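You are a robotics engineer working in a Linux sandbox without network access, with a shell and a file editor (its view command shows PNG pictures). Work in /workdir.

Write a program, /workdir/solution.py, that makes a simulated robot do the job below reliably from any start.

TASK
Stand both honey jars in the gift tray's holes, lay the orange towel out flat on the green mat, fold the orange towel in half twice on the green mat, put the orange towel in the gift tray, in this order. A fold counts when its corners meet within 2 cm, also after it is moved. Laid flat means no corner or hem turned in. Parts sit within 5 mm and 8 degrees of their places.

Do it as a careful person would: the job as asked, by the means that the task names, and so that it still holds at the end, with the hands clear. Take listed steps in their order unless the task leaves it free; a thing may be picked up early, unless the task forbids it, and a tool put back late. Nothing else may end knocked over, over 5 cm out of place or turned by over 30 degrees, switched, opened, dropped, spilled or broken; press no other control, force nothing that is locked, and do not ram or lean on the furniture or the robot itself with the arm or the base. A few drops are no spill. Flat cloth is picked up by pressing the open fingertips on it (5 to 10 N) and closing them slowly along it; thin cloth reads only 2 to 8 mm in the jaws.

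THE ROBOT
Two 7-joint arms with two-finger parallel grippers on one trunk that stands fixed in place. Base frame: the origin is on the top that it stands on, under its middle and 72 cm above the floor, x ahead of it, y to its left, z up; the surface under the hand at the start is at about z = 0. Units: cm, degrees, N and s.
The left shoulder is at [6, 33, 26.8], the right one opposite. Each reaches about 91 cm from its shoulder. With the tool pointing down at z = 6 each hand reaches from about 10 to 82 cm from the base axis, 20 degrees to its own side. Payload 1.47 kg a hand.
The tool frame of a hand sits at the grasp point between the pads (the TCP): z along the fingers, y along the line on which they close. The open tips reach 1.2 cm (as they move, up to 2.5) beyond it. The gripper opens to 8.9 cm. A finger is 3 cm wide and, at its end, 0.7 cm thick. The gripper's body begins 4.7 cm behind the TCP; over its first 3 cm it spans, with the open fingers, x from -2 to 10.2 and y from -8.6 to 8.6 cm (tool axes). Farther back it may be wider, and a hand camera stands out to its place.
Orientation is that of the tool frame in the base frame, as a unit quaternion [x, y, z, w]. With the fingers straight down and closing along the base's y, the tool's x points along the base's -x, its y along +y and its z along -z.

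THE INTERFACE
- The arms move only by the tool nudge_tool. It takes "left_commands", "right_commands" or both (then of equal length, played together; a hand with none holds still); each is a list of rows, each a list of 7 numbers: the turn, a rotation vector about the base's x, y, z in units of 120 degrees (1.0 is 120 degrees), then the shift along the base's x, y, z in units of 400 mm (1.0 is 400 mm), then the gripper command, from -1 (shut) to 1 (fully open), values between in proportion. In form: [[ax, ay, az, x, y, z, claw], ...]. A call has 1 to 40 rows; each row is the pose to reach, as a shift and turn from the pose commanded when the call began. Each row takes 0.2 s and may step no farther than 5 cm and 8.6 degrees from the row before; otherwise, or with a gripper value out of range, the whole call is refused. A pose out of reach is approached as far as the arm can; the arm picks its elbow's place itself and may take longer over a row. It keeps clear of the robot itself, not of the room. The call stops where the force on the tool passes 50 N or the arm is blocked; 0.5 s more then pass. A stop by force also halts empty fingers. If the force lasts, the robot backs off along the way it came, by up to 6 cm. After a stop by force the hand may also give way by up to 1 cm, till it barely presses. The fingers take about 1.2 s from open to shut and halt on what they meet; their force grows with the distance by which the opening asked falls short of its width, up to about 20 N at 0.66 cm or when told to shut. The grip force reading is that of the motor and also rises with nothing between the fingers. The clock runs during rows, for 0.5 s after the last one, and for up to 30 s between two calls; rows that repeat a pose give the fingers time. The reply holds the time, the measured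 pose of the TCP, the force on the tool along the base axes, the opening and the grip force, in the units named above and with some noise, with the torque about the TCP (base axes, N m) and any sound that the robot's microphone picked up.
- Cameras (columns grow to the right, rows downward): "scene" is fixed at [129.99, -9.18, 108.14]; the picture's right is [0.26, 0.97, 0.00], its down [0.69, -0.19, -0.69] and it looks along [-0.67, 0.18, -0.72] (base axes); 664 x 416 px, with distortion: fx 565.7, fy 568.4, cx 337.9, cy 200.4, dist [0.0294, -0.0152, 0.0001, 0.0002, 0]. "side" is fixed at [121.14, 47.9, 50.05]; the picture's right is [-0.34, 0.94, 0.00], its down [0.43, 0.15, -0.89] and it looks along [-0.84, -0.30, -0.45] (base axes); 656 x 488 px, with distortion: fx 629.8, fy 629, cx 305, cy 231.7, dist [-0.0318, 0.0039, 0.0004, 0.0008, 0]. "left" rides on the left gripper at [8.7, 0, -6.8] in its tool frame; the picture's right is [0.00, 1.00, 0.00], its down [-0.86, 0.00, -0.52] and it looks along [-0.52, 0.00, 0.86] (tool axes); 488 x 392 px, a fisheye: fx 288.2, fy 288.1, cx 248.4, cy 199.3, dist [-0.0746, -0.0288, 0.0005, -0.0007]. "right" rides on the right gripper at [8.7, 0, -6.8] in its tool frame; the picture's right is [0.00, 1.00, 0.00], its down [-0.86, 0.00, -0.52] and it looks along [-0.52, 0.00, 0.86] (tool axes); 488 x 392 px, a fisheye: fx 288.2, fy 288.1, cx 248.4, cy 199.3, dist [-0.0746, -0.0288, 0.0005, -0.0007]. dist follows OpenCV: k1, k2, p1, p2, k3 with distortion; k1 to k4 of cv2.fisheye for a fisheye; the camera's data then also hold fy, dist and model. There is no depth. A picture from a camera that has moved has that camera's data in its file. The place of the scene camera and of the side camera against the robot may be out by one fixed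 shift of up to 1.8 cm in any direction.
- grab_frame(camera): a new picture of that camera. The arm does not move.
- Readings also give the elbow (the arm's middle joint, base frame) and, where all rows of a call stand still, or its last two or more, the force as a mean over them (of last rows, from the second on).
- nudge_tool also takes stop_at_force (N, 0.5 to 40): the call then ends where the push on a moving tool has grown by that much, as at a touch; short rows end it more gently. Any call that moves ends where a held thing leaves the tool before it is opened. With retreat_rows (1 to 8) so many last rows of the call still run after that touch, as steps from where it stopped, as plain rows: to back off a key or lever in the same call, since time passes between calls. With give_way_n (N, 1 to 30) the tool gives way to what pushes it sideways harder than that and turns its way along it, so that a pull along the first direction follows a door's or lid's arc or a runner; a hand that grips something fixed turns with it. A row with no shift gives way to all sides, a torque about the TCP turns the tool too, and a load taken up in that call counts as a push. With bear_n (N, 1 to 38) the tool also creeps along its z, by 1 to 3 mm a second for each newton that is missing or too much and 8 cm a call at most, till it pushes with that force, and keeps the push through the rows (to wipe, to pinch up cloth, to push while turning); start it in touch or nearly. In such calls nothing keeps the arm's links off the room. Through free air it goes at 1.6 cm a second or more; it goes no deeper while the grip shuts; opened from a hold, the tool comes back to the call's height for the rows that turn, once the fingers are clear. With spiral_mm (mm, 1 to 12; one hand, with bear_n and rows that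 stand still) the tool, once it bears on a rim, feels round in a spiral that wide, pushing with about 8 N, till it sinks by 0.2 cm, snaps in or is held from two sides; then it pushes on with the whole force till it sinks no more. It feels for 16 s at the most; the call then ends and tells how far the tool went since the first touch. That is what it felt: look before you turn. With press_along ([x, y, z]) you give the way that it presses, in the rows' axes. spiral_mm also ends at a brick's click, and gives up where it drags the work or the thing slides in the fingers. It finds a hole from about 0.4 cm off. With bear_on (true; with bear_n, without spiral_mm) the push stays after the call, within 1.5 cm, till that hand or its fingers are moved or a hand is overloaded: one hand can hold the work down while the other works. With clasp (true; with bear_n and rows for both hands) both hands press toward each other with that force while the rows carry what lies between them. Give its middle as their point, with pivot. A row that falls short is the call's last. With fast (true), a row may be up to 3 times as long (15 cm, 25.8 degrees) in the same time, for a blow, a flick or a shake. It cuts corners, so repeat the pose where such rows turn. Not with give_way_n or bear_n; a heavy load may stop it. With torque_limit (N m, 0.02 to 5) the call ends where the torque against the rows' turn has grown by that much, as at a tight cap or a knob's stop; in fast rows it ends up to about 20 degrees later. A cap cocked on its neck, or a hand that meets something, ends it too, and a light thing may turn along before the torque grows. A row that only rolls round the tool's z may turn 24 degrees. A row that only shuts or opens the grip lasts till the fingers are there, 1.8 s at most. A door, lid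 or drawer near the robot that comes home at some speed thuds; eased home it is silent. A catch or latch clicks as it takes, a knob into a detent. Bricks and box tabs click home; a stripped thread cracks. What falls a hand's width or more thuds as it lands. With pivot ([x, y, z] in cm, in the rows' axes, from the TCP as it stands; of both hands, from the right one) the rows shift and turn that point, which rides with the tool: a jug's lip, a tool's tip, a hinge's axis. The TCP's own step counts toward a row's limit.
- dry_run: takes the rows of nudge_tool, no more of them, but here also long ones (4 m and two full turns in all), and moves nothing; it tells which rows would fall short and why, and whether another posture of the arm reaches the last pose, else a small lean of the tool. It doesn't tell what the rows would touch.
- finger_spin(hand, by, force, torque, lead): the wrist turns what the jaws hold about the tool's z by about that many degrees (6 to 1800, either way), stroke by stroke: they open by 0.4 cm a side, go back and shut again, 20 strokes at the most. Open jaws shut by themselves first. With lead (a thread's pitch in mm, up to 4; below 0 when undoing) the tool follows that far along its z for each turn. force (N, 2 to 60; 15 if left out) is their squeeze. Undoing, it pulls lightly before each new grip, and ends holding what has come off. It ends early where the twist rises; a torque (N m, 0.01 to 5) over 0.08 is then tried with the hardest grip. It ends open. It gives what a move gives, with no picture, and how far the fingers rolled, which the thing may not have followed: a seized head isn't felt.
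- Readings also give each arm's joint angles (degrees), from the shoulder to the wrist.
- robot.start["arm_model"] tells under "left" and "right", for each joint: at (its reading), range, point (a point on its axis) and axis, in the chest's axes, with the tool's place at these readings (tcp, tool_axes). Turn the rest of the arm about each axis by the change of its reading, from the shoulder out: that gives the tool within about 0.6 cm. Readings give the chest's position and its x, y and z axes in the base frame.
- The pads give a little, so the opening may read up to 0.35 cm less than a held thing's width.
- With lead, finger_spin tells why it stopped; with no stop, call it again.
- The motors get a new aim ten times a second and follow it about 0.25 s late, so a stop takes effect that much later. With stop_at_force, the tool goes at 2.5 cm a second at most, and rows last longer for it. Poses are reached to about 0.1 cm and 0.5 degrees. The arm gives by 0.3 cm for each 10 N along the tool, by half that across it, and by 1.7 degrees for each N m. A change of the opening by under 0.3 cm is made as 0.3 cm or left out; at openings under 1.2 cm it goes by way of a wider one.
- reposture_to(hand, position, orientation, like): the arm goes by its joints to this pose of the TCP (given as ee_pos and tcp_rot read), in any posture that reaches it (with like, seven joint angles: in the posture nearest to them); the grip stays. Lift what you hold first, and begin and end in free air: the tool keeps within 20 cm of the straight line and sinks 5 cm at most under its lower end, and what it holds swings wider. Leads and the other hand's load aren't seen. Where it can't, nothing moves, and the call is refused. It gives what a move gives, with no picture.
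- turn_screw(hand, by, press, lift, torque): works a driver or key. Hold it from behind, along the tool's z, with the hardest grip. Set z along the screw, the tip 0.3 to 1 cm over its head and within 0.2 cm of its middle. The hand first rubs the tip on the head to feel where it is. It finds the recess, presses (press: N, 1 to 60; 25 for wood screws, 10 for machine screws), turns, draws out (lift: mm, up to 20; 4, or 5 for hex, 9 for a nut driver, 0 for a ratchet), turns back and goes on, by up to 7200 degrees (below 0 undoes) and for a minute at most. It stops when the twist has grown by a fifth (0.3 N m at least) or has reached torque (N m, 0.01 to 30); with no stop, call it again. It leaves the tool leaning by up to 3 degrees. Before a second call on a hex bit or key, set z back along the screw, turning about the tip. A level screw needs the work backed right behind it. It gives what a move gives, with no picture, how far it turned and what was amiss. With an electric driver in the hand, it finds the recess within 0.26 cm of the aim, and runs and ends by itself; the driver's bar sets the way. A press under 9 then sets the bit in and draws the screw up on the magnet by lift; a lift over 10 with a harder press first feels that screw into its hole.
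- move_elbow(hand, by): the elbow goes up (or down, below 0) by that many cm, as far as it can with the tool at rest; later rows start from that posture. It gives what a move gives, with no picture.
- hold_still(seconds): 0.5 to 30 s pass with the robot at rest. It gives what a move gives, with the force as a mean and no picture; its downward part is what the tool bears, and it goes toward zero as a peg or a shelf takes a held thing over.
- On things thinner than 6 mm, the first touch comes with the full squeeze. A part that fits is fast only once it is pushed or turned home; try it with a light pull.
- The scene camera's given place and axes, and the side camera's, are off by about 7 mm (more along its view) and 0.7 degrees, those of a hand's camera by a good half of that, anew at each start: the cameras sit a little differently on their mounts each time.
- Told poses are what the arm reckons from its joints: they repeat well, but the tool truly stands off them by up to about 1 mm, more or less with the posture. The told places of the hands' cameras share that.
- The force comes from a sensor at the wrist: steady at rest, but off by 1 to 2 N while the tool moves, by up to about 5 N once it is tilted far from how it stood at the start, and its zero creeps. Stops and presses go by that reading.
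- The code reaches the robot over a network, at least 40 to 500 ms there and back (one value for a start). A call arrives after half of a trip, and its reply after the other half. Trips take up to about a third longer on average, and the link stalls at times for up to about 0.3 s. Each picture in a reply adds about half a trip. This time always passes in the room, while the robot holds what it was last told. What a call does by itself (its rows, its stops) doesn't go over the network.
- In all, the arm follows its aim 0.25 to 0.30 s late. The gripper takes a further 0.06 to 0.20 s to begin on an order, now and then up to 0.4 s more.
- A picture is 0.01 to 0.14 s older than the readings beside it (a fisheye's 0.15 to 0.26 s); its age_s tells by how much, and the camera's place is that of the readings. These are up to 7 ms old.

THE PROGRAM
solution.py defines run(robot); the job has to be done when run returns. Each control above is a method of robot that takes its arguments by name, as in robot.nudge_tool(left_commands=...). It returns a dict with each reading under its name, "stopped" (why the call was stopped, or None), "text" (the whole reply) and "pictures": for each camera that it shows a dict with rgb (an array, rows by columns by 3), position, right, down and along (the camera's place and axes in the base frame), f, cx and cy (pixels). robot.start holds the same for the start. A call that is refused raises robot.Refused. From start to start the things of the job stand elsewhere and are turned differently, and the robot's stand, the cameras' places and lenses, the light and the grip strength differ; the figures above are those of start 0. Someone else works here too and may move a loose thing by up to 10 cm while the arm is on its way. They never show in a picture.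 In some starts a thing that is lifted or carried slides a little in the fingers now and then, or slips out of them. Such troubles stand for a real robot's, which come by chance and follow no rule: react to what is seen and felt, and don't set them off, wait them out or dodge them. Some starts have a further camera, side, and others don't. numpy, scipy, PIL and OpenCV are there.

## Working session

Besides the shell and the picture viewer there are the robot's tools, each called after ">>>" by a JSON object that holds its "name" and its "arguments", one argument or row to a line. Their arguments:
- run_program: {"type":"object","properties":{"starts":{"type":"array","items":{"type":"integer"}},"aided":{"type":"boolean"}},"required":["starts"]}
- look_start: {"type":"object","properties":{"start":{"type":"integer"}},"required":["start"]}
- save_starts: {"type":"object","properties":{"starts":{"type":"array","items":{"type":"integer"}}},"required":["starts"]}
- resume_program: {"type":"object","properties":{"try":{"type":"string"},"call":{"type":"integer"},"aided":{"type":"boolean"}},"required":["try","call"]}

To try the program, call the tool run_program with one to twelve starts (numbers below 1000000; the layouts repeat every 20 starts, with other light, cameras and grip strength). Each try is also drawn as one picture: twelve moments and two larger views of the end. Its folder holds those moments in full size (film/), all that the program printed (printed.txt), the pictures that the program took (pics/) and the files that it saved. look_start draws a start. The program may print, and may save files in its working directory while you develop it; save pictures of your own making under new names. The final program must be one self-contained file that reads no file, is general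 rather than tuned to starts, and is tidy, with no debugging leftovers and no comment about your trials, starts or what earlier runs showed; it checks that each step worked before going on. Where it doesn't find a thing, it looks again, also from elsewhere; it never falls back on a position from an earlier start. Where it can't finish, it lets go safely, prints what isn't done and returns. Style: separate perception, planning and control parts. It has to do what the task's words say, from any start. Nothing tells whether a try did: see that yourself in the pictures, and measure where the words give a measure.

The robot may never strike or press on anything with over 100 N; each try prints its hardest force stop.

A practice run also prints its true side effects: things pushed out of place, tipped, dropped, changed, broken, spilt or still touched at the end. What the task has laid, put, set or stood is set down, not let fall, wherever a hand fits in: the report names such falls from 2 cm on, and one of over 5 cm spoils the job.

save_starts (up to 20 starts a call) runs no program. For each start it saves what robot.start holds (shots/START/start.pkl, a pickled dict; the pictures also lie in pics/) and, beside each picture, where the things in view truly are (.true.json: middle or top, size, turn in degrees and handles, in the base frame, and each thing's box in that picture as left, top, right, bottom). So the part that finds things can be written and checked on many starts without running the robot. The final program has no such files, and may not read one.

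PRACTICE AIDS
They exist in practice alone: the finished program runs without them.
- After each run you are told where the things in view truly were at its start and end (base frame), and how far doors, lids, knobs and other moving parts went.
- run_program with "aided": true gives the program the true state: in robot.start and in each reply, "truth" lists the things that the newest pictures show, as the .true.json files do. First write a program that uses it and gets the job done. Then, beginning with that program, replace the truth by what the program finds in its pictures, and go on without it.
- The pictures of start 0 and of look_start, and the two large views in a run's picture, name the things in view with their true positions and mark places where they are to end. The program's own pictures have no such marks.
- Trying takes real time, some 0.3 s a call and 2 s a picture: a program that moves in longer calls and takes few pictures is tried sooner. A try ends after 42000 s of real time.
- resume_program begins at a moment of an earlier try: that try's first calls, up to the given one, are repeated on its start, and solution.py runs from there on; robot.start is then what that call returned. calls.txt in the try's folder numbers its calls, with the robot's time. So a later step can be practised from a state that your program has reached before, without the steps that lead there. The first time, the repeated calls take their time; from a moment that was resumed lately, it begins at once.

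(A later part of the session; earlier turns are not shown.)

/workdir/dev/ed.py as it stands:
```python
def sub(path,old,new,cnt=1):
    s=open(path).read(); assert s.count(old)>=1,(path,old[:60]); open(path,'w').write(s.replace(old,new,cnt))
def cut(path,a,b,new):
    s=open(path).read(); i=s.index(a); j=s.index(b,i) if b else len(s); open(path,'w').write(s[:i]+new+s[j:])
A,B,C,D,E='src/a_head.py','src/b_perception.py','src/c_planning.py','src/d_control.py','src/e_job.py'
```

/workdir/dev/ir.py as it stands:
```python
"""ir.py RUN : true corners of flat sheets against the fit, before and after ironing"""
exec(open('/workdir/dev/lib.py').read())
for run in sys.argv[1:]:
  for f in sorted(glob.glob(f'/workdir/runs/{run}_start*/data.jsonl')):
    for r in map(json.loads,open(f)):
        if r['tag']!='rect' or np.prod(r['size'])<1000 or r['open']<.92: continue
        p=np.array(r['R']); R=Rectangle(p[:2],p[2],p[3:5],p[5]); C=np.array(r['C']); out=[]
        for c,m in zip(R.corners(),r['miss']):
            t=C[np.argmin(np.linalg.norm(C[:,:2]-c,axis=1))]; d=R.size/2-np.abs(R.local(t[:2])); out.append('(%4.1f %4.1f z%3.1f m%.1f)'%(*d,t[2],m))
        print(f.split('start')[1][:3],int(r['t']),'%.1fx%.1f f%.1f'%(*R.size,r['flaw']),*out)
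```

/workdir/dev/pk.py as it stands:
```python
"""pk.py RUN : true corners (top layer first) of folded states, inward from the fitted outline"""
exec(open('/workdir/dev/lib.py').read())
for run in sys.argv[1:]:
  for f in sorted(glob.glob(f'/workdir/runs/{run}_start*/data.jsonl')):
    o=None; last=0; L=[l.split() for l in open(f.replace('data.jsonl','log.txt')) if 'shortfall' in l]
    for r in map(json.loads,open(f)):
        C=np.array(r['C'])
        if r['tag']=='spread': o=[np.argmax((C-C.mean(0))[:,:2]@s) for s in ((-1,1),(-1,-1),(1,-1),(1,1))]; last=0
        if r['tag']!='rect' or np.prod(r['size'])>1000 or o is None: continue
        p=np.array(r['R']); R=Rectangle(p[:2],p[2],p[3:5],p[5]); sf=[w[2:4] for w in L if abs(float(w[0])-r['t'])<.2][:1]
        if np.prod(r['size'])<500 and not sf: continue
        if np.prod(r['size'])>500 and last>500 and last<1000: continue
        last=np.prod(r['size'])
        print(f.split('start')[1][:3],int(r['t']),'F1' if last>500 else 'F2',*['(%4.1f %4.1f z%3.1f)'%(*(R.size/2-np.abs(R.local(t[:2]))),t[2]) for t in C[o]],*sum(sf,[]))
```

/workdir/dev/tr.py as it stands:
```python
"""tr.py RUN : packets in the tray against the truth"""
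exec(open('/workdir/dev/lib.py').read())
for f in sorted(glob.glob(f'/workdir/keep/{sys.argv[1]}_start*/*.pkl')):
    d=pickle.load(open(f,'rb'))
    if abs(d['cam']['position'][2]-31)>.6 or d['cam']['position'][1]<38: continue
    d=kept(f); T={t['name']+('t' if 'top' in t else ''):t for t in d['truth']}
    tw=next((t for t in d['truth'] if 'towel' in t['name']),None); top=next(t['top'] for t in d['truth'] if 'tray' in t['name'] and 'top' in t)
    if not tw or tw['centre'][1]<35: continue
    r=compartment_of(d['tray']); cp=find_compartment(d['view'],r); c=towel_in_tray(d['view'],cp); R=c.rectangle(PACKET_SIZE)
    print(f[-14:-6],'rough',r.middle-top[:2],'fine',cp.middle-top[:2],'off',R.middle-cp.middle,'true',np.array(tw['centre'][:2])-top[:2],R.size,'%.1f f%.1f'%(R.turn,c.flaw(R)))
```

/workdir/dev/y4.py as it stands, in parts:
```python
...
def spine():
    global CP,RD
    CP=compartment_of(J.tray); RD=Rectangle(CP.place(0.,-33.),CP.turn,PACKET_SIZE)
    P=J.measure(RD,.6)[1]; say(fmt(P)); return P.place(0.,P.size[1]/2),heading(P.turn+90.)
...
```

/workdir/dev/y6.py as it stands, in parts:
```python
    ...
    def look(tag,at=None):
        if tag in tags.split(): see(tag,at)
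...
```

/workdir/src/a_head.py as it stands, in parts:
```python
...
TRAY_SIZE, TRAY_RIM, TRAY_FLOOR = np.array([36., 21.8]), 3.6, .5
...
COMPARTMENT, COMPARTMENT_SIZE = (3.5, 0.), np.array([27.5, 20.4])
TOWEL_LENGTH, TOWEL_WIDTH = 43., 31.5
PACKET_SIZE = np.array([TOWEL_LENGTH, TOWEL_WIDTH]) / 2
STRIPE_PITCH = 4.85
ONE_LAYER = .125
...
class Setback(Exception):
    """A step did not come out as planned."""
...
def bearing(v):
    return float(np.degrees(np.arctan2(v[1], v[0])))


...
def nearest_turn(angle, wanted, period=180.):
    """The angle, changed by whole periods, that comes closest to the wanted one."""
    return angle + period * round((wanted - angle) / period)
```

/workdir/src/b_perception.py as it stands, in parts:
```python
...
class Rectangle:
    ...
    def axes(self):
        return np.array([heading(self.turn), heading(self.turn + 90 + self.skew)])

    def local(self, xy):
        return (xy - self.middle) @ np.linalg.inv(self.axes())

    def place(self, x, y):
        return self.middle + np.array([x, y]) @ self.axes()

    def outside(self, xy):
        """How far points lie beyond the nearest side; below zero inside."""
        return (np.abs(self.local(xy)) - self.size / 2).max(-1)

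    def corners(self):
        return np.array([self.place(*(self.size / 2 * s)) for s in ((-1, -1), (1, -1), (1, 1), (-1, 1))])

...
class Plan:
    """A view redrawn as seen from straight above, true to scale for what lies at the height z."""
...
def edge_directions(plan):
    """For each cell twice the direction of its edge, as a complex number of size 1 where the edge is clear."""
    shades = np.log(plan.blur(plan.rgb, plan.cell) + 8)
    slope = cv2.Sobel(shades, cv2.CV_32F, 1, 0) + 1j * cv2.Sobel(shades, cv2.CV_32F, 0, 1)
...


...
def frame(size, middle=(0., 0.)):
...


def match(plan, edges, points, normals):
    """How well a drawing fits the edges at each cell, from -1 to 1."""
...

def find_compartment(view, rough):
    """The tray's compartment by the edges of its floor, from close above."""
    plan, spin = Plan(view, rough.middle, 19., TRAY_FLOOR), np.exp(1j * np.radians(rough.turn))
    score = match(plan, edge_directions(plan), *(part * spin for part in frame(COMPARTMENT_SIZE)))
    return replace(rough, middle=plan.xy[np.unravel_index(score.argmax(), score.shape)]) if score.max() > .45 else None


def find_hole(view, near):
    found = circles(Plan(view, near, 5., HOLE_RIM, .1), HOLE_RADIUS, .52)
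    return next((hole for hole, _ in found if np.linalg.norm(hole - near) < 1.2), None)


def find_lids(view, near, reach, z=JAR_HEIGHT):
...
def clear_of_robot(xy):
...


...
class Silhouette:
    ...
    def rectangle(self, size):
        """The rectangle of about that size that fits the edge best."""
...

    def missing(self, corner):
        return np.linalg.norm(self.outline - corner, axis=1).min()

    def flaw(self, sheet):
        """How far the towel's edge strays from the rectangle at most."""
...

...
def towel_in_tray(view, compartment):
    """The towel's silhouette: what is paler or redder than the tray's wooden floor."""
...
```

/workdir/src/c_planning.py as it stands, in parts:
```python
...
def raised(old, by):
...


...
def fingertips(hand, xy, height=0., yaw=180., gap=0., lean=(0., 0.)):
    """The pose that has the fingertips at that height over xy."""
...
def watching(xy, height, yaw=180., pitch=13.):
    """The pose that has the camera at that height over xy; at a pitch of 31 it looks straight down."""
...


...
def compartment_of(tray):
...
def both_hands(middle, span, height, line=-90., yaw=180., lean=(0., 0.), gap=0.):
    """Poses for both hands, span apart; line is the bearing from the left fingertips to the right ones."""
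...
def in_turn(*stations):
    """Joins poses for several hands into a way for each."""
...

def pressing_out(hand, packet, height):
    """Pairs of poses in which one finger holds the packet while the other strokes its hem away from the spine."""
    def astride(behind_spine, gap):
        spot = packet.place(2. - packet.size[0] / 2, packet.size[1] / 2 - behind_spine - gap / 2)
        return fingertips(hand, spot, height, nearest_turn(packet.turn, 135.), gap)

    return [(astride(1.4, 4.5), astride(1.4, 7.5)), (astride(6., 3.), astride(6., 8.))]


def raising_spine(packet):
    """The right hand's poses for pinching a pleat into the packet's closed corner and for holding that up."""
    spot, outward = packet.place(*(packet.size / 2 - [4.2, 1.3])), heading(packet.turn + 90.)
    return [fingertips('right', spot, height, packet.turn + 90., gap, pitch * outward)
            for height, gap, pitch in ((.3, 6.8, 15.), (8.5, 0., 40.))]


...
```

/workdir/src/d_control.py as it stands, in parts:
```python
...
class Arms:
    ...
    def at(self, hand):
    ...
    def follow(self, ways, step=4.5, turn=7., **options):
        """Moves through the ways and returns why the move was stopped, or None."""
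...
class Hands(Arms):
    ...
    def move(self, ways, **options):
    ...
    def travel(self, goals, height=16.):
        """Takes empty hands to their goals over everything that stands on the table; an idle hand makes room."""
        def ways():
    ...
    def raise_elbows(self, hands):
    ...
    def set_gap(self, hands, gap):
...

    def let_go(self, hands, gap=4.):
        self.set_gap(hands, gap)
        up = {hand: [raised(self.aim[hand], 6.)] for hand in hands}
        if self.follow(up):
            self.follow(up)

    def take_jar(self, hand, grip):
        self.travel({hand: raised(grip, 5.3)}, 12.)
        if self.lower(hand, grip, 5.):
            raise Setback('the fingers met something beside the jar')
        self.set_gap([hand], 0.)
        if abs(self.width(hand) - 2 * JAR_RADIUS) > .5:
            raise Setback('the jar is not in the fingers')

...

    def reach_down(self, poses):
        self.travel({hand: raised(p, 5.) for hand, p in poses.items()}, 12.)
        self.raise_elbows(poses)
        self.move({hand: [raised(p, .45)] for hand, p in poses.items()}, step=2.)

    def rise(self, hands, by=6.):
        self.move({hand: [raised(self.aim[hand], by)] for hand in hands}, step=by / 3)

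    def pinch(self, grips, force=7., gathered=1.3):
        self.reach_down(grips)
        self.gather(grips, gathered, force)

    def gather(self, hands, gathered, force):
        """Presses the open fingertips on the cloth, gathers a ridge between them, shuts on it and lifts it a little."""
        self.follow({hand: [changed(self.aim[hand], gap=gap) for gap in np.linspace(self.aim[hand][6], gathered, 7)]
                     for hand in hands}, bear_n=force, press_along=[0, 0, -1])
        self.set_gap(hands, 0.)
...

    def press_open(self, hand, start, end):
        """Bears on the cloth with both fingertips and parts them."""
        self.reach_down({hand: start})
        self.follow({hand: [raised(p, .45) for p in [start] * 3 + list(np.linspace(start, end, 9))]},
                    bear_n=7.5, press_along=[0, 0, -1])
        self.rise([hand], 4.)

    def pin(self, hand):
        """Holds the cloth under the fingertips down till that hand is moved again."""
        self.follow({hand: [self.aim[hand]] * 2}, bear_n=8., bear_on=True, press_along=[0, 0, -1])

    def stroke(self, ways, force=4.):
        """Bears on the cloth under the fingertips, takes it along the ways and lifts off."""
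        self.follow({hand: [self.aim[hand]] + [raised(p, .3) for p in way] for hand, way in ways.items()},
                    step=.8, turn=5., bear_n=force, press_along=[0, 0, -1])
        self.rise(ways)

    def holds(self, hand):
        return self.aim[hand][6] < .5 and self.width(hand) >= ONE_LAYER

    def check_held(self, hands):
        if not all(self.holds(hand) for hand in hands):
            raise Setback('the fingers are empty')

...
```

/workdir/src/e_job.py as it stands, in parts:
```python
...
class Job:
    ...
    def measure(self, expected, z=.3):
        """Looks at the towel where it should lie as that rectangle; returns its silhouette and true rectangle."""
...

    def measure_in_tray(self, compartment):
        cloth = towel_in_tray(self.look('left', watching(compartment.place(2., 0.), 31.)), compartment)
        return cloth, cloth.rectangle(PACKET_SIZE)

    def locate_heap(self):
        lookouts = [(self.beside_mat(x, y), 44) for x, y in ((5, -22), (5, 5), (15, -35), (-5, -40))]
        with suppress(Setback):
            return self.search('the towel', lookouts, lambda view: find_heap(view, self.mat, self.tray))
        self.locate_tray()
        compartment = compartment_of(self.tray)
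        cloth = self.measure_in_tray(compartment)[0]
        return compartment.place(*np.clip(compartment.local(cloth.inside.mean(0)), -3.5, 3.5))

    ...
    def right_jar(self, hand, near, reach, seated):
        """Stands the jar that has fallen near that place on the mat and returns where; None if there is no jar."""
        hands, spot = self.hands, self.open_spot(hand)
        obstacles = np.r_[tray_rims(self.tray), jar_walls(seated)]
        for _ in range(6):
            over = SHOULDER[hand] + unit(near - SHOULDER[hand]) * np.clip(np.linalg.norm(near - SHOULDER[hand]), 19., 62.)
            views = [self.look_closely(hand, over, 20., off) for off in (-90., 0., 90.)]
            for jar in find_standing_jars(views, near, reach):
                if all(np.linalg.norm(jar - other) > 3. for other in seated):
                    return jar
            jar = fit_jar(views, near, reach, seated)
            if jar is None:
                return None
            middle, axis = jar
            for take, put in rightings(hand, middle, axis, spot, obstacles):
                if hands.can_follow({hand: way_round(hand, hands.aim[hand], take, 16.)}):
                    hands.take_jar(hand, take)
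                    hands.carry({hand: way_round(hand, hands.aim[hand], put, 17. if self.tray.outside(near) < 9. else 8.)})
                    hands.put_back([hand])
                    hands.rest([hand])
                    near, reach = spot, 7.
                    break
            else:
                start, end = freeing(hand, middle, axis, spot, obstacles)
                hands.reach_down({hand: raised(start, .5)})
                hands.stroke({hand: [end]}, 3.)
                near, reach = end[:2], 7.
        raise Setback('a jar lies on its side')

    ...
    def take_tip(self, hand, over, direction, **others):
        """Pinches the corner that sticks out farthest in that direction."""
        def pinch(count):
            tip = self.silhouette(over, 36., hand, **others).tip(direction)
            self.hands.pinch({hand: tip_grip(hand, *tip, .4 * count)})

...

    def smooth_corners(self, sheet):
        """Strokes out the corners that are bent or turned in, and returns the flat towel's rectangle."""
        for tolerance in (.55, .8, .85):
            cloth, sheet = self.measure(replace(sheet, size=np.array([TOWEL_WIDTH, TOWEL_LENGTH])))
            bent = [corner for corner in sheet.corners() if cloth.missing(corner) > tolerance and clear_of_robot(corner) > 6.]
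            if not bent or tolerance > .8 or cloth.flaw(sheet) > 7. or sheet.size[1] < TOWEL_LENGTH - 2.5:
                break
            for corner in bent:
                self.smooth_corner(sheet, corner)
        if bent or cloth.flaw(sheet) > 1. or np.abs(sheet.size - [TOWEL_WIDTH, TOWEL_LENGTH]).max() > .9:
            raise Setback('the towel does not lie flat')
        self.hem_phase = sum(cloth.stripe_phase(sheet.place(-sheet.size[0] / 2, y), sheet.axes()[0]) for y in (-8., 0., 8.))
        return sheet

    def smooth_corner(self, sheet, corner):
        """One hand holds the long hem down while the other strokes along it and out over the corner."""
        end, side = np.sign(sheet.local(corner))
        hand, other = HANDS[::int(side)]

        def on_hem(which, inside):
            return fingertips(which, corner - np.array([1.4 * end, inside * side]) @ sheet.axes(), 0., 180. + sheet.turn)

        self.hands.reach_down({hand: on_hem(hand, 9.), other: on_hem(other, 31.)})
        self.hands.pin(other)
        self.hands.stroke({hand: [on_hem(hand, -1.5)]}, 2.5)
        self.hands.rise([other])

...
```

View /workdir/dev/m.png

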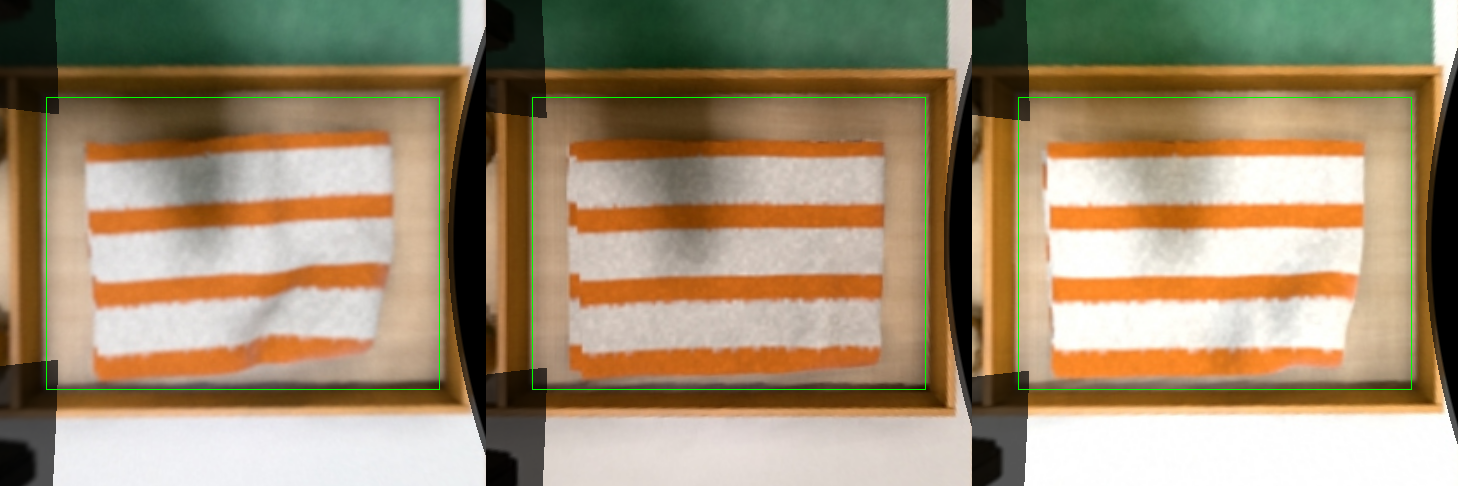

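```bash
cd /workdir && python3 - <<'EOF'
exec(open('dev/ed.py').read())
cut(B,'def find_compartment(','def find_hole(','''def find_compartment(view, rough):
    """The tray's compartment by the edges of its floor and of its rim, from close above."""
    spin, score = np.exp(1j * np.radians(rough.turn)), 0.
    for z, wall in ((TRAY_FLOOR, 0.), (TRAY_RIM, 0.), (TRAY_RIM, .8)):
        plan = Plan(view, rough.middle, 20., z)
        score += match(plan, edge_directions(plan), *(part * spin for part in frame(COMPARTMENT_SIZE + 2 * wall))) / 3
    if score.max() < .45:
        raise Setback('the tray is not where it was')
    return replace(rough, middle=plan.xy[np.unravel_index(score.argmax(), score.shape)])


''')
sub('dev/tr.py',"'true',","'cen',c.inside.mean(0)-cp.middle,'true',")
EOF
python3 dev/tr.py 102
```

```text
120/0567 rough [-0.43 -0.31] fine [-0.03 -0.36] off [-0.44 -1.05] cen [-0.37 -0.98] true [-0.3 -1. ] [17.71 15.88] 15.2 f0.9
120/0595 rough [-0.4  -0.06] fine [-0.15 -0.26] off [-0.34 -1.14] cen [-0.26 -1.06] true [-0.3 -1. ] [17.74 15.87] 14.9 f1.1
120/1086 rough [-0.39 -0.  ] fine [-0.14 -0.2 ] off [-0.97  0.93] cen [-0.77  0.72] true [-1.3  1.1] [19.66 14.59] -6.6 f1.7
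120/1116 rough [-0.39 -0.  ] fine [ 0.01 -0.2 ] off [-0.86  0.68] cen [-0.75  0.55] true [-1.2  0.8] [20.05 14.7 ] -1.7 f1.3
120/1146 rough [-0.39 -0.  ] fine [-0.14 -0.35] off [-0.7   0.05] cen [-0.81 -0.25] true [-1.1  0.3] [20.08 15.98] 10.6 f1.8
121/0500 rough [-0.2  -0.47] fine [ 0.05 -0.22] off [-0.35  1.65] cen [-0.61  1.43] true [-0.9  1.2] [20.25 16.15] -2.9 f1.8
121/0530 rough [-0.2  -0.47] fine [ 0.05 -0.22] off [-0.18  0.78] cen [-0.46  0.66] true [-0.7  0.5] [20.34 15.79] -4.5 f1.3
121/0559 rough [-0.2  -0.47] fine [ 0.05 -0.22] off [-0.2   0.56] cen [-0.45  0.45] true [-0.7  0.3] [20.31 15.79] -2.7 f1.2
121/0588 rough [-0.2  -0.47] fine [ 0.05 -0.22] off [-0.18  0.49] cen [-0.42  0.37] true [-0.7  0.2] [20.26 15.82] -2.1 f1.3
121/0615 rough [-0.18 -0.38] fine [ 0.07 -0.28] off [-0.18  0.57] cen [-0.41  0.45] true [-0.7  0.2] [20.26 15.81] -1.9 f1.3
123/0665 rough [-0.23  0.  ] fine [-0.13 -0.05] off [-0.16  1.11] cen [-0.26  1.04] true [-0.5  0.8] [21.16 15.96] -0.4 f0.6
123/0697 rough [-0.23  0.  ] fine [-0.13 -0.05] off [-0.11  1.01] cen [-0.22  0.95] true [-0.4  0.7] [21.24 15.97] -0.2 f0.6
123/0711 rough [-0.23  0.  ] fine [ 0.02 -0.05] off [-0.22  0.96] cen [-0.34  0.91] true [-0.4  0.6] [21.3  15.92] -0.5 f0.6
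123/0725 rough [-0.23  0.  ] fine [ 0.02 -0.2 ] off [-0.22  0.96] cen [-0.34  0.92] true [-0.4  0.5] [21.37 15.84] -0.7 f0.5
129/1035 rough [-0.63 -0.22] fine [-0.08  0.03] off [-2.13 -0.72] cen [-1.41 -1.09] true [-1.3 -0.8] [16.76 14.54] 1.8 f3.6
131/0567 rough [-1.22 -0.03] fine [-0.07 -0.08] off [-1.58 -0.02] cen [-1.83 -0.2 ] true [-2.2 -0.4] [21.05 15.8 ] 3.3 f1.5
131/0606 rough [-0.83 -0.02] fine [ 0.02 -0.07] off [-1.65 -0.02] cen [-1.9  -0.19] true [-2.2 -0.4] [21.09 15.83] 3.3 f1.5
131/1059 rough [-0.16  0.19] fine [ 0.09 -0.16] off [-1.11 -0.49] cen [-0.41 -0.94] true [-0.5 -0.4] [16.86 14.52] 9.5 f3.4
134/0529 rough [-0.36 -0.13] fine [ 0.04 -0.33] off [-0.69  1.75] cen [-0.87  1.57] true [-1.2  1.4] [20.99 15.92] -2.4 f1.4
134/0560 rough [-0.36 -0.13] fine [ 0.04 -0.33] off [-0.72  1.39] cen [-0.93  1.26] true [-1.2  1. ] [21.08 15.94] -2.3 f1.2
134/0592 rough [-0.36 -0.13] fine [ 0.04 -0.33] off [-0.68  1.29] cen [-0.88  1.14] true [-1.1  0.9] [21.02 15.93] -1.1 f1.2
134/0606 rough [-0.36 -0.13] fine [ 0.04 -0.33] off [-0.68  1.28] cen [-0.87  1.13] true [-1.1  0.9] [21.02 15.93] -1.1 f1.1
```

```bash
cd /workdir && awk '$1>555 && $1<608' runs/102_start134/log.txt | cut -c1-260; grep -n "" runs/102_start134/calls.txt | sed -n '228,246p' | cut -c1-400
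```

```text
 555.5   stroke  l[42.2,52.8,8.4] w7.72 r[51.0,-6.3,22.2] w3.98 C[[31.0,47.4,0.6],[31.3,46.9,1.5],[31.0,46.5,1.4],[30.4,47.0,0.7]] o0.25 top3.5 d[1.1,0.5,1.0,0.7,1.2,1.2]
 560.4   rectangle R([41.8 54.1] -2.2 [21.1 16.1] 2.4)
 560.4   flaw 1.16
 560.4    sides [8.3 8.4]
 560.4   shortfall 0.29 1.64
 560.4    sides [8.  7.8]
 560.4   shortfall 0.30 -0.27
 570.0   press_open  l[33.2,57.3,6.5] w7.53 r[51.0,-6.3,22.2] w3.98 C[[31.0,47.3,0.6],[31.4,46.9,1.5],[31.0,46.5,1.4],[30.4,47.0,0.8]] o0.26 top3.5 d[1.1,0.6,1.0,0.7,1.1,1.2]
 578.8   press_open  l[33.2,52.5,6.4] w8.00 r[51.0,-6.3,22.2] w3.98 C[[31.0,47.2,0.6],[31.5,46.6,1.5],[31.1,46.3,1.3],[30.5,46.8,0.7]] o0.26 top3.4 d[1.2,0.5,1.0,0.6,1.1,1.3]
 587.1   stroke  l[42.1,52.8,8.4] w7.68 r[51.0,-6.3,22.2] w3.98 C[[31.0,47.2,0.6],[31.5,46.5,1.5],[31.1,46.3,1.3],[30.5,46.7,0.7]] o0.25 top3.4 d[1.2,0.5,0.9,0.7,1.1,1.3]
 592.0   rectangle R([41.9 53.9] -1.1 [21.  16.1] 1.9)
 592.0   flaw 1.11
 592.0    sides [8.2 8.3]
 592.0   shortfall 0.19 1.23
 592.0    sides [8.  7.8]
 592.0   shortfall 0.17 -0.15
 601.1   stroke  l[42.1,52.8,8.4] w7.76 r[51.0,-6.3,22.2] w3.98 C[[31.0,47.2,0.6],[31.5,46.5,1.5],[31.1,46.3,1.3],[30.5,46.7,0.8]] o0.25 top3.4 d[1.2,0.5,0.9,0.7,1.1,1.2]
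 606.2   rectangle R([41.9 53.9] -1.1 [21.1 16.1] 2.0)
 606.2   flaw 1.12
 606.2    sides [8.2 8.2]
 606.2   shortfall 0.19 1.07
 606.2    sides [8.  7.8]
 606.2   shortfall 0.17 -0.16
 606.2  pack  l[37.2,52.9,22.4] w8.89 r[51.0,-6.3,22.2] w3.98 C[[31.0,47.2,0.6],[31.5,46.5,1.5],[31.1,46.3,1.3],[30.5,46.7,0.8]] o0.25 top3.4 d[1.2,0.5,0.9,0.7,1.1,1.2]
228:228 564.1 s nudge_tool
229:229 568.2 s nudge_tool
230:230 570.0 s nudge_tool
231:231 572.5 s nudge_tool
232:232 573.7 s nudge_tool
233:233 577.5 s nudge_tool
234:234 578.8 s nudge_tool
235:235 583.3 s nudge_tool
236:236 584.5 s nudge_tool
237:237 585.9 s nudge_tool
238:238 587.1 s nudge_tool
239:239 592.0 s nudge_tool
240:240 592.1 s grab_frame
241:241 597.3 s nudge_tool
242:242 598.6 s nudge_tool
243:243 599.9 s nudge_tool
244:244 601.1 s nudge_tool
245:245 606.2 s nudge_tool
246:246 606.4 s grab_frame
```

```bash
cd /workdir && python3 dev/f1.py 102; cat dev/f1.py | head -20; python3 dev/ir.py 102 | head -80; python3 dev/pk.py 102 | head -70
```

```text
120 fit turn/skew [ 1.4 -1. ] short [1.1 2.4] long [0.7 0.4] tip-mid [1.3 0.1] [-0.9  0. ] L-R near [-0.4 -1.  -0.2] far [-0.1 -0.4  0.2] [ 0.5 21.5 32.   0. ]
120 fit turn/skew [ 0.6 -1.4] short [1.7 0.4] long [-1.7 -1.2] tip-mid [ 1.2 -0.5] [-0.5 -0.4] L-R near [ 0.  -1.3 -0.7] far [-0.2 -0.7  0. ] [ 0.7 21.5 31.8 -0.4]
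121 fit turn/skew [ 2.  -0.7] short [0.9 1.7] long [1.5 1.5] tip-mid [ 1.3 -0.3] [-1.2  0.2] L-R near [ 0.  -0.9 -0.2] far [-1.  -0.3  0.5] [ 0.3 21.6 31.9 -0.1]
123 fit turn/skew [ 2.  -1.1] short [0.9 2.4] long [0.8 0.8] tip-mid [1.5 0. ] [-1.1  0.4] L-R near [-0.2 -1.1  0.2] far [-0.4 -0.6  0.3] [ 0.1 21.5 31.9 -0. ]
125 fit turn/skew [ 2.3 -1.5] short [2.6 3.9] long [0.3 0.7] tip-mid [1.2 0.5] [-1.2  0.1] L-R near [-1.1 -1.7  2.2] far [-0.3 -0.9  1.3] [-0.8 21.5 32.   0.7]
128 fit turn/skew [-0.9  1.1] short [ 0.7 -0.9] long [ 0.5 -0.3] tip-mid [1.6 0.2] [-0.9  0.1] L-R near [-0.4  0.2  0.1] far [-0.2  0.4  0.5] [ 0.1 21.6 31.3 -0.2]
129 fit turn/skew [ 3.1 -1.1] short [2.4 4.1] long [2.9 3.1] tip-mid [ 1.3 -0.2] [-1.1 -0.2] L-R near [-0.1 -0.9  1. ] far [0.2 0.  0.2] [ 0.5 21.5 31.7 -0.3]
131 fit turn/skew [ 1.4 -0.9] short [0.7 1.1] long [0.1 0.9] tip-mid [ 1.6 -0. ] [-0.9  0.4] L-R near [-0.2 -1.1  0.2] far [-0.7 -0.1  1.4] [ 0.2 21.5 32.   0.2]
131 fit turn/skew [ 1.8 -0.3] short [2.  1.8] long [1.5 1.7] tip-mid [1.8 0. ] [-1.   0.1] L-R near [-0.1 -0.4  0.3] far [ 0.  -0.1  0.3] [ 0.4 21.5 31.5  0.2]
132 fit turn/skew [1.  0.7] short [2.4 1.5] long [1.2 1.5] tip-mid [1.3 0.5] [-1.   0.2] L-R near [-1.  -1.   2.5] far [-0.1  0.6 -0.1] [ 0.5 21.7 31.4 -0.3]
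134 fit turn/skew [ 2.  -1.1] short [1.1 2.2] long [0.9 1.1] tip-mid [ 1.5 -0. ] [-1.   0.2] L-R near [ 0.  -0.9  0.2] far [-0.3 -0.8 -0.1] [ 0.  21.5 32.1  0.1]
"""f1.py RUN... : flat sheet truth against fit, and what the first fold made of it"""
import sys,glob,json,numpy as np
np.set_printoptions(precision=1,suppress=True,linewidth=200)
for run in sys.argv[1:]:
  for f in sorted(glob.glob(f'/workdir/runs/{run}_start*/data.jsonl')):
    R=[json.loads(l) for l in open(f)]
    for i,r in enumerate(R):
        if r['tag']!='spread': continue
        C=np.array(r['C']); m=C.mean(0); o=[np.argmax((C-m)[:,:2]@s) for s in ((-1,-1),(1,-1),(1,1),(-1,1))]; c=C[o]
        an=lambda v:np.degrees(np.arctan2(v[1],v[0]))
        g=next((q for q in R[i:] if q['tag']=='lift'),None); n=next((q for q in R[i:] if q['tag']=='rect'),None)
        if not n or np.prod(n['size'])>1000: continue
        F=np.array(n['C'])[o]
        print(f.split('start')[1][:3],'fit turn/skew',np.array(r['R'])[[2,5]],'short',np.array([an(c[1]-c[0]),an(c[2]-c[3])]),'long',np.array([an(c[3]-c[0]),an(c[2]-c[1])])-90,
          'tip-mid',np.array(g['tips']['left'][:2])-(c[0]+c[3])[:2]/2,np.array(g['tips']['right'][:2])-(c[1]+c[2])[:2]/2,'L-R near',F[3]-F[0],'far',F[2]-F[1],np.array(n['R'][2:]))
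120 315 31.6x43.1 f0.9 ( 0.3  0.2 z0.1 m0.4) ( 1.8  1.5 z2.1 m1.3) ( 0.2 -0.0 z0.1 m0.4) ( 0.1  0.3 z0.1 m0.3)
120 340 31.5x43.1 f0.5 ( 0.3  0.2 z0.1 m0.4) ( 0.4 -0.0 z1.2 m0.0) ( 0.3 -0.1 z0.1 m0.4) ( 0.1  0.4 z0.1 m0.4)
120 774 31.5x40.8 f3.5 ( 0.1  1.0 z0.1 m0.8) ( 2.1  1.3 z1.0 m1.0) ( 1.2 -1.5 z0.1 m0.8) ( 7.4  2.2 z0.1 m4.3)
120 826 31.1x42.6 f0.6 ( 0.0  0.2 z0.1 m0.1) ( 0.9  0.8 z1.7 m0.3) ( 0.6 -0.3 z0.1 m0.5) ( 0.8 -0.4 z0.1 m0.5)
121 248 31.5x42.6 f0.9 ( 0.9  0.2 z0.1 m0.7) ( 2.6  2.6 z-0.1 m5.9) ( 2.9  1.0 z-4.5 m6.4) ( 0.3 -0.1 z0.1 m0.3)
121 270 31.6x43.2 f0.6 ( 0.2  0.6 z0.1 m0.4) ( 0.6  0.2 z0.1 m0.7) ( 0.3  0.3 z0.6 m0.5) ( 0.1  0.1 z0.1 m0.2)
121 297 31.5x43.2 f0.5 ( 0.3  0.6 z0.1 m0.5) ( 0.0  0.0 z0.1 m0.1) ( 0.2  0.3 z0.6 m0.6) ( 0.2  0.2 z0.1 m0.3)
122 612 31.5x42.9 f1.0 ( 0.3  0.0 z1.1 m0.1) ( 0.0  0.7 z0.1 m0.5) (-0.1 -0.0 z0.1 m0.2) ( 0.5  1.5 z0.1 m1.3)
122 642 31.1x43.1 f0.7 ( 0.3  0.1 z1.2 m0.2) ( 0.0  0.8 z0.1 m0.5) (-0.0 -0.0 z0.1 m0.3) (-0.2  1.1 z0.1 m0.9)
122 661 31.1x43.1 f0.9 ( 0.2  0.2 z1.2 m0.2) ( 0.0  0.8 z0.1 m0.5) (-0.0 -0.0 z0.1 m0.3) (-0.3  1.4 z0.1 m1.1)
123 436 31.4x43.0 f0.5 ( 0.0  0.2 z0.1 m0.3) ( 0.3  0.3 z0.1 m0.6) (-0.0  0.5 z0.1 m0.6) ( 0.1  0.3 z0.1 m0.4)
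123 464 31.4x43.1 f0.5 ( 0.0  0.3 z0.1 m0.4) ( 0.2 -0.3 z0.1 m0.1) ( 0.1  0.3 z0.1 m0.4) ( 0.1  0.5 z0.1 m0.4)
125 534 31.5x43.1 f0.7 ( 0.7  0.5 z1.2 m0.6) ( 0.2  0.7 z0.6 m0.6) (-0.1  0.4 z0.2 m0.2) ( 1.7  1.4 z3.0 m0.8)
125 578 31.2x43.4 f0.2 ( 0.1 -0.0 z0.6 m0.2) ( 0.0  0.1 z0.8 m0.2) (-0.1  0.2 z0.3 m0.2) ( 0.5  1.1 z2.0 m0.3)
127 475 31.5x42.9 f1.1 ( 0.4  0.5 z1.3 m0.1) ( 0.0  0.6 z0.1 m1.0) ( 1.5  2.3 z2.2 m1.6) ( 0.9  0.2 z1.1 m0.3)
127 508 31.5x43.2 f0.3 ( 0.3  0.7 z1.3 m0.3) (-0.1  0.0 z0.1 m0.9) ( 0.2  0.5 z1.4 m1.5) ( 0.6  0.7 z1.2 m0.1)
127 540 31.5x43.3 f0.3 ( 0.3  0.8 z1.3 m0.2) ( 0.0  0.2 z0.1 m1.1) ( 0.1  0.5 z1.3 m1.6) ( 0.6  0.6 z1.2 m0.1)
127 702 31.5x42.9 f0.6 ( 0.3 -0.3 z0.1 m0.1) ( 0.3  1.0 z0.6 m1.6) (-0.6  0.6 z0.7 m1.0) ( 1.0  0.3 z0.1 m0.9)
127 734 31.5x43.2 f0.6 ( 0.1  0.1 z0.1 m0.2) ( 0.4 -0.0 z0.5 m1.5) (-0.1  0.2 z0.3 m1.4) ( 0.6  0.6 z0.1 m0.7)
127 767 31.5x43.1 f0.6 ( 0.1  0.0 z0.1 m0.1) ( 0.3 -0.1 z0.5 m1.4) (-0.4  0.2 z0.3 m1.3) ( 0.6  0.5 z0.1 m0.6)
128 327 31.5x43.1 f0.6 (-0.0  0.3 z0.2 m0.3) ( 0.4  0.9 z1.4 m0.1) ( 0.3  0.4 z0.4 m0.4) ( 0.6  0.3 z0.1 m0.7)
128 356 31.1x43.0 f0.7 ( 0.0  0.2 z0.2 m0.3) ( 0.4  1.1 z1.4 m0.2) ( 0.1  0.8 z0.3 m0.5) (-0.3  0.8 z0.1 m0.7)
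128 728 31.7x43.2 f2.0 ( 0.1  0.6 z0.1 m0.6) ( 0.6  0.4 z0.1 m0.7) ( 0.1  0.2 z0.1 m0.2) ( 2.4  2.5 z1.9 m2.5)
128 775 31.0x43.1 f1.1 (-0.4  0.7 z0.1 m0.3) ( 0.2 -0.2 z0.1 m0.1) ( 0.2  0.0 z0.1 m0.2) (-0.1  2.2 z0.8 m1.3)
128 794 31.1x43.2 f0.9 (-0.3  0.5 z0.1 m0.3) ( 0.3 -0.2 z0.1 m0.2) ( 0.2  0.2 z0.1 m0.3) (-0.0  1.9 z0.9 m0.9)
129 756 31.5x42.7 f1.5 ( 2.0  2.4 z1.9 m1.8) (-0.0  0.2 z0.1 m0.3) ( 2.1  0.5 z1.8 m1.2) (-0.2  0.5 z0.4 m0.1)
129 790 31.1x43.1 f0.5 ( 0.5  0.6 z1.7 m0.0) (-0.2  0.3 z0.1 m0.4) ( 0.6 -0.2 z0.1 m0.6) (-0.1  0.3 z0.4 m0.0)
131 312 31.4x42.9 f0.5 (-0.0  0.2 z0.6 m0.1) ( 0.3  0.3 z0.1 m0.6) ( 0.5  0.4 z1.1 m0.3) ( 0.1  0.3 z0.1 m0.2)
131 330 31.4x43.1 f0.4 (-0.2  0.2 z0.7 m0.1) ( 0.2 -0.1 z0.1 m0.2) ( 0.6  0.4 z1.1 m0.4) ( 0.1  0.3 z0.1 m0.3)
131 815 31.6x43.1 f0.9 ( 0.6  0.7 z0.1 m1.0) ( 0.2  0.2 z0.1 m0.4) ( 0.4  0.4 z0.4 m0.6) ( 0.1  0.1 z0.9 m0.1)
131 846 31.3x43.2 f0.4 (-0.2  0.1 z0.2 m0.2) ( 0.1  0.3 z0.1 m0.4) ( 0.3  0.2 z0.3 m0.5) (-0.2  0.2 z0.9 m0.2)
132 558 31.4x43.1 f1.3 ( 1.6  1.9 z2.0 m1.5) ( 0.3  0.7 z0.1 m0.5) ( 0.6  0.6 z0.4 m0.4) ( 2.8  1.4 z1.8 m1.1)
132 595 31.1x43.0 f0.7 ( 0.0  0.1 z0.9 m0.1) ( 0.3  0.9 z0.1 m0.6) ( 0.2  1.0 z0.4 m0.5) ( 0.4  1.3 z1.7 m0.5)
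134 288 31.6x43.2 f0.6 ( 0.1  0.3 z0.5 m0.2) ( 0.7  0.5 z0.1 m0.9) ( 0.4  0.5 z0.4 m0.6) ( 0.1  0.5 z0.1 m0.3)
134 318 31.5x43.2 f0.4 ( 0.1  0.4 z0.6 m0.2) ( 0.2 -0.1 z0.1 m0.2) ( 0.4  0.3 z0.2 m0.4) ( 0.1  0.4 z0.1 m0.3)
136 293 31.4x42.8 f0.8 ( 0.6 -0.4 z0.1 m0.4) (-0.1  0.5 z0.1 m0.6) (-0.3  0.8 z1.0 m0.9) ( 0.9  0.1 z0.1 m0.7)
136 324 31.3x43.0 f0.6 ( 0.6 -0.2 z0.1 m0.5) (-0.0 -0.2 z0.2 m0.1) (-0.2  0.4 z0.5 m1.3) ( 0.6  0.3 z0.1 m0.6)
136 343 31.3x43.0 f0.5 ( 0.6 -0.2 z0.1 m0.4) ( 0.0 -0.2 z0.2 m0.1) (-0.1  0.6 z0.5 m1.4) ( 0.5  0.4 z0.1 m0.6)
120 390 F1 ( 0.3  1.0 z0.5) (-0.1 -0.0 z0.7) ( 0.2  0.5 z0.1) ( 0.3  0.1 z0.3)
120 485 F2 ( 0.1  1.9 z0.6) ( 0.7  0.4 z1.6) ( 0.8  0.4 z0.6) ( 0.5  0.7 z0.3) 1.58 -0.08
120 506 F2 ( 0.1  1.6 z0.7) ( 0.7  0.3 z1.3) ( 0.8  0.4 z0.5) ( 0.5  0.7 z0.2) 1.28 0.00
120 874 F1 ( 0.1  1.2 z0.4) ( 0.1 -0.1 z1.1) ( 0.2  0.5 z0.1) ( 0.4 -0.2 z0.1)
120 1012 F2 ( 0.2  1.8 z1.1) ( 0.4  0.7 z2.3) ( 0.7  0.7 z1.5) (-0.0  0.9 z0.4) 1.91 0.16
120 1030 F2 ( 0.4  1.4 z1.3) ( 0.3  0.6 z2.0) ( 0.4  0.6 z1.3) (-0.0  1.1 z0.4) 1.52 0.58
121 344 F1 ( 0.3  0.7 z0.9) ( 0.3 -0.2 z1.1) (-0.0  0.7 z0.9) ( 1.0  0.4 z1.4)
121 440 F2 ( 0.5  1.3 z1.3) ( 0.6  0.2 z1.7) (-0.0  0.3 z0.2) ( 1.1  0.6 z0.1) 1.19 0.63
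123 513 F1 ( 0.4  1.1 z0.3) ( 0.2 -0.0 z0.1) ( 0.1  0.3 z0.4) ( 0.5 -0.3 z0.7)
123 609 F2 ( 0.3  1.2 z0.8) ( 0.2  0.0 z0.6) ( 0.1  0.0 z0.4) ( 0.6  0.6 z0.1) 1.34 0.58
123 697 F2 ( 0.5  0.7 z1.2) (-0.2  0.2 z1.0) (-0.4  0.3 z0.9) ( 0.0  0.8 z0.6) 0.84 0.96
123 711 F2 ( 0.4  0.4 z1.2) (-0.2  0.1 z1.0) (-0.4  0.2 z0.9) (-0.0  0.7 z0.6) 0.75 1.31
123 725 F2 ( 0.4  0.3 z1.2) (-0.2  0.2 z1.0) (-0.4  0.3 z0.9) ( 0.0  0.7 z0.6) 0.56 1.20
125 628 F1 ( 1.0  1.5 z2.3) (-0.1 -0.2 z0.1) ( 0.0  0.7 z0.1) ( 0.3 -0.2 z1.4)
125 723 F2 ( 0.6  1.9 z2.5) ( 0.6 -0.3 z0.7) ( 0.7  0.0 z0.5) ( 0.7  0.4 z0.1) 1.91 -0.19
128 414 F1 ( 0.7 -0.1 z0.2) ( 0.3  0.1 z0.1) ( 0.3  0.0 z0.1) ( 0.5  0.4 z0.6)
129 841 F1 ( 0.2  0.8 z1.1) ( 0.1 -0.1 z0.1) ( 0.4  0.3 z0.4) ( 0.2  0.3 z0.6)
129 944 F2 (-0.1  2.7 z1.7) ( 0.6 -0.1 z0.1) ( 0.8  0.2 z0.1) ( 0.5  0.6 z0.1) 2.55 -0.69
129 967 F2 ( 0.1  1.4 z1.7) ( 0.5 -0.1 z0.1) ( 0.8  0.1 z0.1) ( 0.4  0.6 z0.1) 1.39 0.31
131 382 F1 ( 0.3  0.9 z0.5) ( 0.1 -0.2 z0.3) ( 0.2  0.5 z0.4) ( 0.9  0.4 z1.8)
131 477 F2 ( 0.2  1.9 z1.1) ( 0.3 -0.0 z1.4) (-0.0 -0.0 z0.3) ( 0.5  0.3 z0.1) 1.94 -0.38
131 498 F2 ( 0.3  0.9 z1.0) ( 0.1 -0.1 z0.9) (-0.2  0.1 z0.4) ( 0.3  0.4 z0.1) 1.11 0.34
131 900 F1 ( 0.2  0.3 z1.2) ( 0.1 -0.1 z0.9) ( 0.4  0.1 z0.3) ( 0.4  0.0 z0.6)
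131 996 F2 ( 0.3  0.7 z1.8) ( 0.5 -0.1 z1.5) ( 0.6  0.1 z0.1) ( 0.4  0.6 z0.1) 0.98 0.97
132 648 F1 ( 1.4  1.1 z2.6) ( 0.4  0.1 z0.1) ( 0.8 -0.1 z0.9) ( 0.9  0.5 z0.8)
134 366 F1 ( 0.3  0.8 z0.3) ( 0.3 -0.1 z0.1) ( 0.2  0.8 z1.4) ( 0.5  0.0 z1.3)
134 461 F2 ( 0.3  1.3 z1.1) ( 0.3  0.1 z1.2) (-0.1  0.2 z0.2) ( 0.4  0.6 z0.1) 1.09 0.59
134 560 F2 (-0.0  0.4 z1.5) (-0.3  0.0 z1.4) (-0.9  0.5 z0.7) (-0.3  0.9 z0.6) 0.29 1.64
134 592 F2 ( 0.0  0.4 z1.5) (-0.4  0.2 z1.3) (-1.0  0.6 z0.7) (-0.4  1.1 z0.6) 0.19 1.23
134 606 F2 ( 0.0  0.4 z1.5) (-0.4  0.2 z1.3) (-1.0  0.6 z0.8) (-0.4  1.1 z0.6) 0.19 1.07
```

```bash
cd /workdir && python3 - <<'EOF'
exec(open('dev/ed.py').read())
# control
cut(D,'    def let_go(','    def take_jar(','''    def rise(self, hands, by=6.):
        up = {hand: [raised(self.aim[hand], by)] for hand in hands}
        if self.follow(up, step=by / 3):
            self.move(up, step=by / 3)

    def let_go(self, hands, gap=4.):
        self.set_gap(hands, gap)
        with suppress(Setback):
            self.rise(hands)

''')
cut(D,'    def reach_down(','    def pinch(','''    def reach_down(self, poses):
        self.travel({hand: raised(p, 5.) for hand, p in poses.items()}, 12.)
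        self.raise_elbows(poses)
        self.follow({hand: [raised(p, .45)] for hand, p in poses.items()}, step=.5, stop_at_force=15.)
        if any(np.linalg.norm(self.at(hand) - p[:3]) > 1.8 for hand, p in poses.items()):
            raise Setback('the fingers do not get down to the cloth')

''')
cut(D,'    def press_open(','    def pin(','')
cut(D,'    def stroke(','    def holds(','''    def stroke(self, ways, force=4.):
        """Bears on the cloth under the fingertips, takes it along the ways and lifts off."""
        self.follow({hand: [self.aim[hand]] * 6 + [raised(p, .45) for p in way] for hand, way in ways.items()},
                    step=.8, turn=5., bear_n=force, press_along=[0, 0, -1])
        self.rise(ways)

    def rub(self, ways, force=4.):
        """Reaches down to the first pose of each way and strokes slowly through the others."""
        self.reach_down({hand: way[0] for hand, way in ways.items()})
        self.stroke({hand: [p for a, b in zip(way, way[1:]) for p in np.linspace(a, b, 8)] for hand, way in ways.items()}, force)

''')
# planning
cut(C,'def pressing_out(','def raising_spine(','''def squaring(sheet, by):
    """Stations that draw a flat sheet out along one diagonal, so that its skew changes by that many degrees."""
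    diagonal = np.array([24. * np.sign(by), -34.]) @ sheet.axes()
    span, line = np.linalg.norm(diagonal), bearing(diagonal)
    return [both_hands(sheet.middle, span + more, 0., line, line + 270.) for more in (0., .85 * abs(by) + .3)]


def unbending(hand, tip, inward):
    """A way on which one finger stays while the other works a corner to and fro, which takes the crease out of it."""
    yaw = nearest_turn(bearing(inward) + 90., 180.)
    return [fingertips(hand, tip + (4.8 - gap / 2) * inward, .2, yaw, gap) for gap in (1.6, 4.4, 2.6, 4.8)]


def pressing_out(hand, packet, height):
    """Ways on which one finger holds the packet while the other strokes its hem away from the spine."""
    def astride(behind_spine, gap):
        spot = packet.place(2. - packet.size[0] / 2, packet.size[1] / 2 - behind_spine - gap / 2)
        return fingertips(hand, spot, height, nearest_turn(packet.turn, 135.), gap)

    return [(astride(1.4, 4.5), astride(1.4, 7.5)), (astride(6., 3.), astride(6., 8.))]


''')
# perception
sub(B,'''    def missing(self, corner):''','''    def disregard(self, xy, reach):
        self.edge = self.edge[np.linalg.norm(self.edge - xy, axis=1) > reach]

    def missing(self, corner):''')
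# job
cut(E,'    def measure_in_tray(','    def locate_heap(','''    def look_into_tray(self):
        rough = compartment_of(self.tray)
        view = self.look('left', watching(rough.place(2., 0.), 31.))
        return view, find_compartment(view, rough)

''')
sub(E,'''        compartment = compartment_of(self.tray)
        cloth = self.measure_in_tray(compartment)[0]
        return compartment.place(*np.clip(compartment.local(cloth.inside.mean(0)), -3.5, 3.5))''','''        view, compartment = self.look_into_tray()
        return compartment.place(*np.clip(compartment.local(towel_in_tray(view, compartment).inside.mean(0)), -3.5, 3.5))''')
sub(E,'''                hands.reach_down({hand: raised(start, .5)})
                hands.stroke({hand: [end]}, 3.)''','''                hands.rub({hand: [raised(start, .5), end]}, 3.)''')
cut(E,'    def smooth_corners(','    def smooth_corner(','''    def smooth_corners(self, sheet):
        """Strokes out the corners that are bent or turned in, and returns the flat towel's rectangle."""
        for tolerance in (.55, .8, 1.):
            cloth, sheet = self.measure(replace(sheet, size=TOWEL_SIZE))
            bent = [corner for corner in sheet.corners() if clear_of_robot(corner) > 6.
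                    and cloth.missing(corner) > tolerance + np.clip(self.mat.outside(corner) + 1., 0., 1.)]
            if not bent or tolerance > .8 or cloth.flaw(sheet) > 7. or sheet.size[1] < TOWEL_LENGTH - 2.5:
                break
            for corner in bent:
                self.smooth_corner(sheet, corner)
        if bent or cloth.flaw(sheet) > 1. or np.abs(sheet.size - TOWEL_SIZE).max() > .9:
            raise Setback('the towel does not lie flat')
        return sheet

    def square_up(self, sheet):
        """Gives the flat towel the skew at which its corners come to lie on one another."""
        for _ in range(2):
            if abs(BEST_SKEW - sheet.skew) > .8:
                self.hands.rub(in_turn(*squaring(sheet, BEST_SKEW - sheet.skew)))
                sheet = self.measure(sheet)[1]
        return sheet

''')
sub(A,'''PACKET_SIZE =''','''TOWEL_SIZE = np.array([TOWEL_WIDTH, TOWEL_LENGTH])
PACKET_SIZE =''')
sub(A,'''STRIPE_PITCH = 4.85''','''STRIPE_PITCH, BEST_SKEW = 4.85, .9''')
EOF
grep -n "hem_phase\|TOWEL_WIDTH, TOWEL_LENGTH" src/*.py
```

```text
src/a_head.py:29:TOWEL_SIZE = np.array([TOWEL_WIDTH, TOWEL_LENGTH])
src/b_perception.py:423:    def shortfall(self, packet, end, hem_phase):
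src/b_perception.py:430:        top = (np.angle(phase / hem_phase, deg=True) / 360 * STRIPE_PITCH + 1.) % STRIPE_PITCH - 1.
src/c_planning.py:272:    size = np.array([TOWEL_WIDTH, TOWEL_LENGTH])
src/e_job.py:9:        self.mat = self.brink = self.tray = self.hem_phase = None
src/e_job.py:395:        return is_neat(cloth, packet, PACKET_SIZE) and np.max([cloth.shortfall(packet, end, self.hem_phase) for end in (-1, 1)]) < 1.55
```

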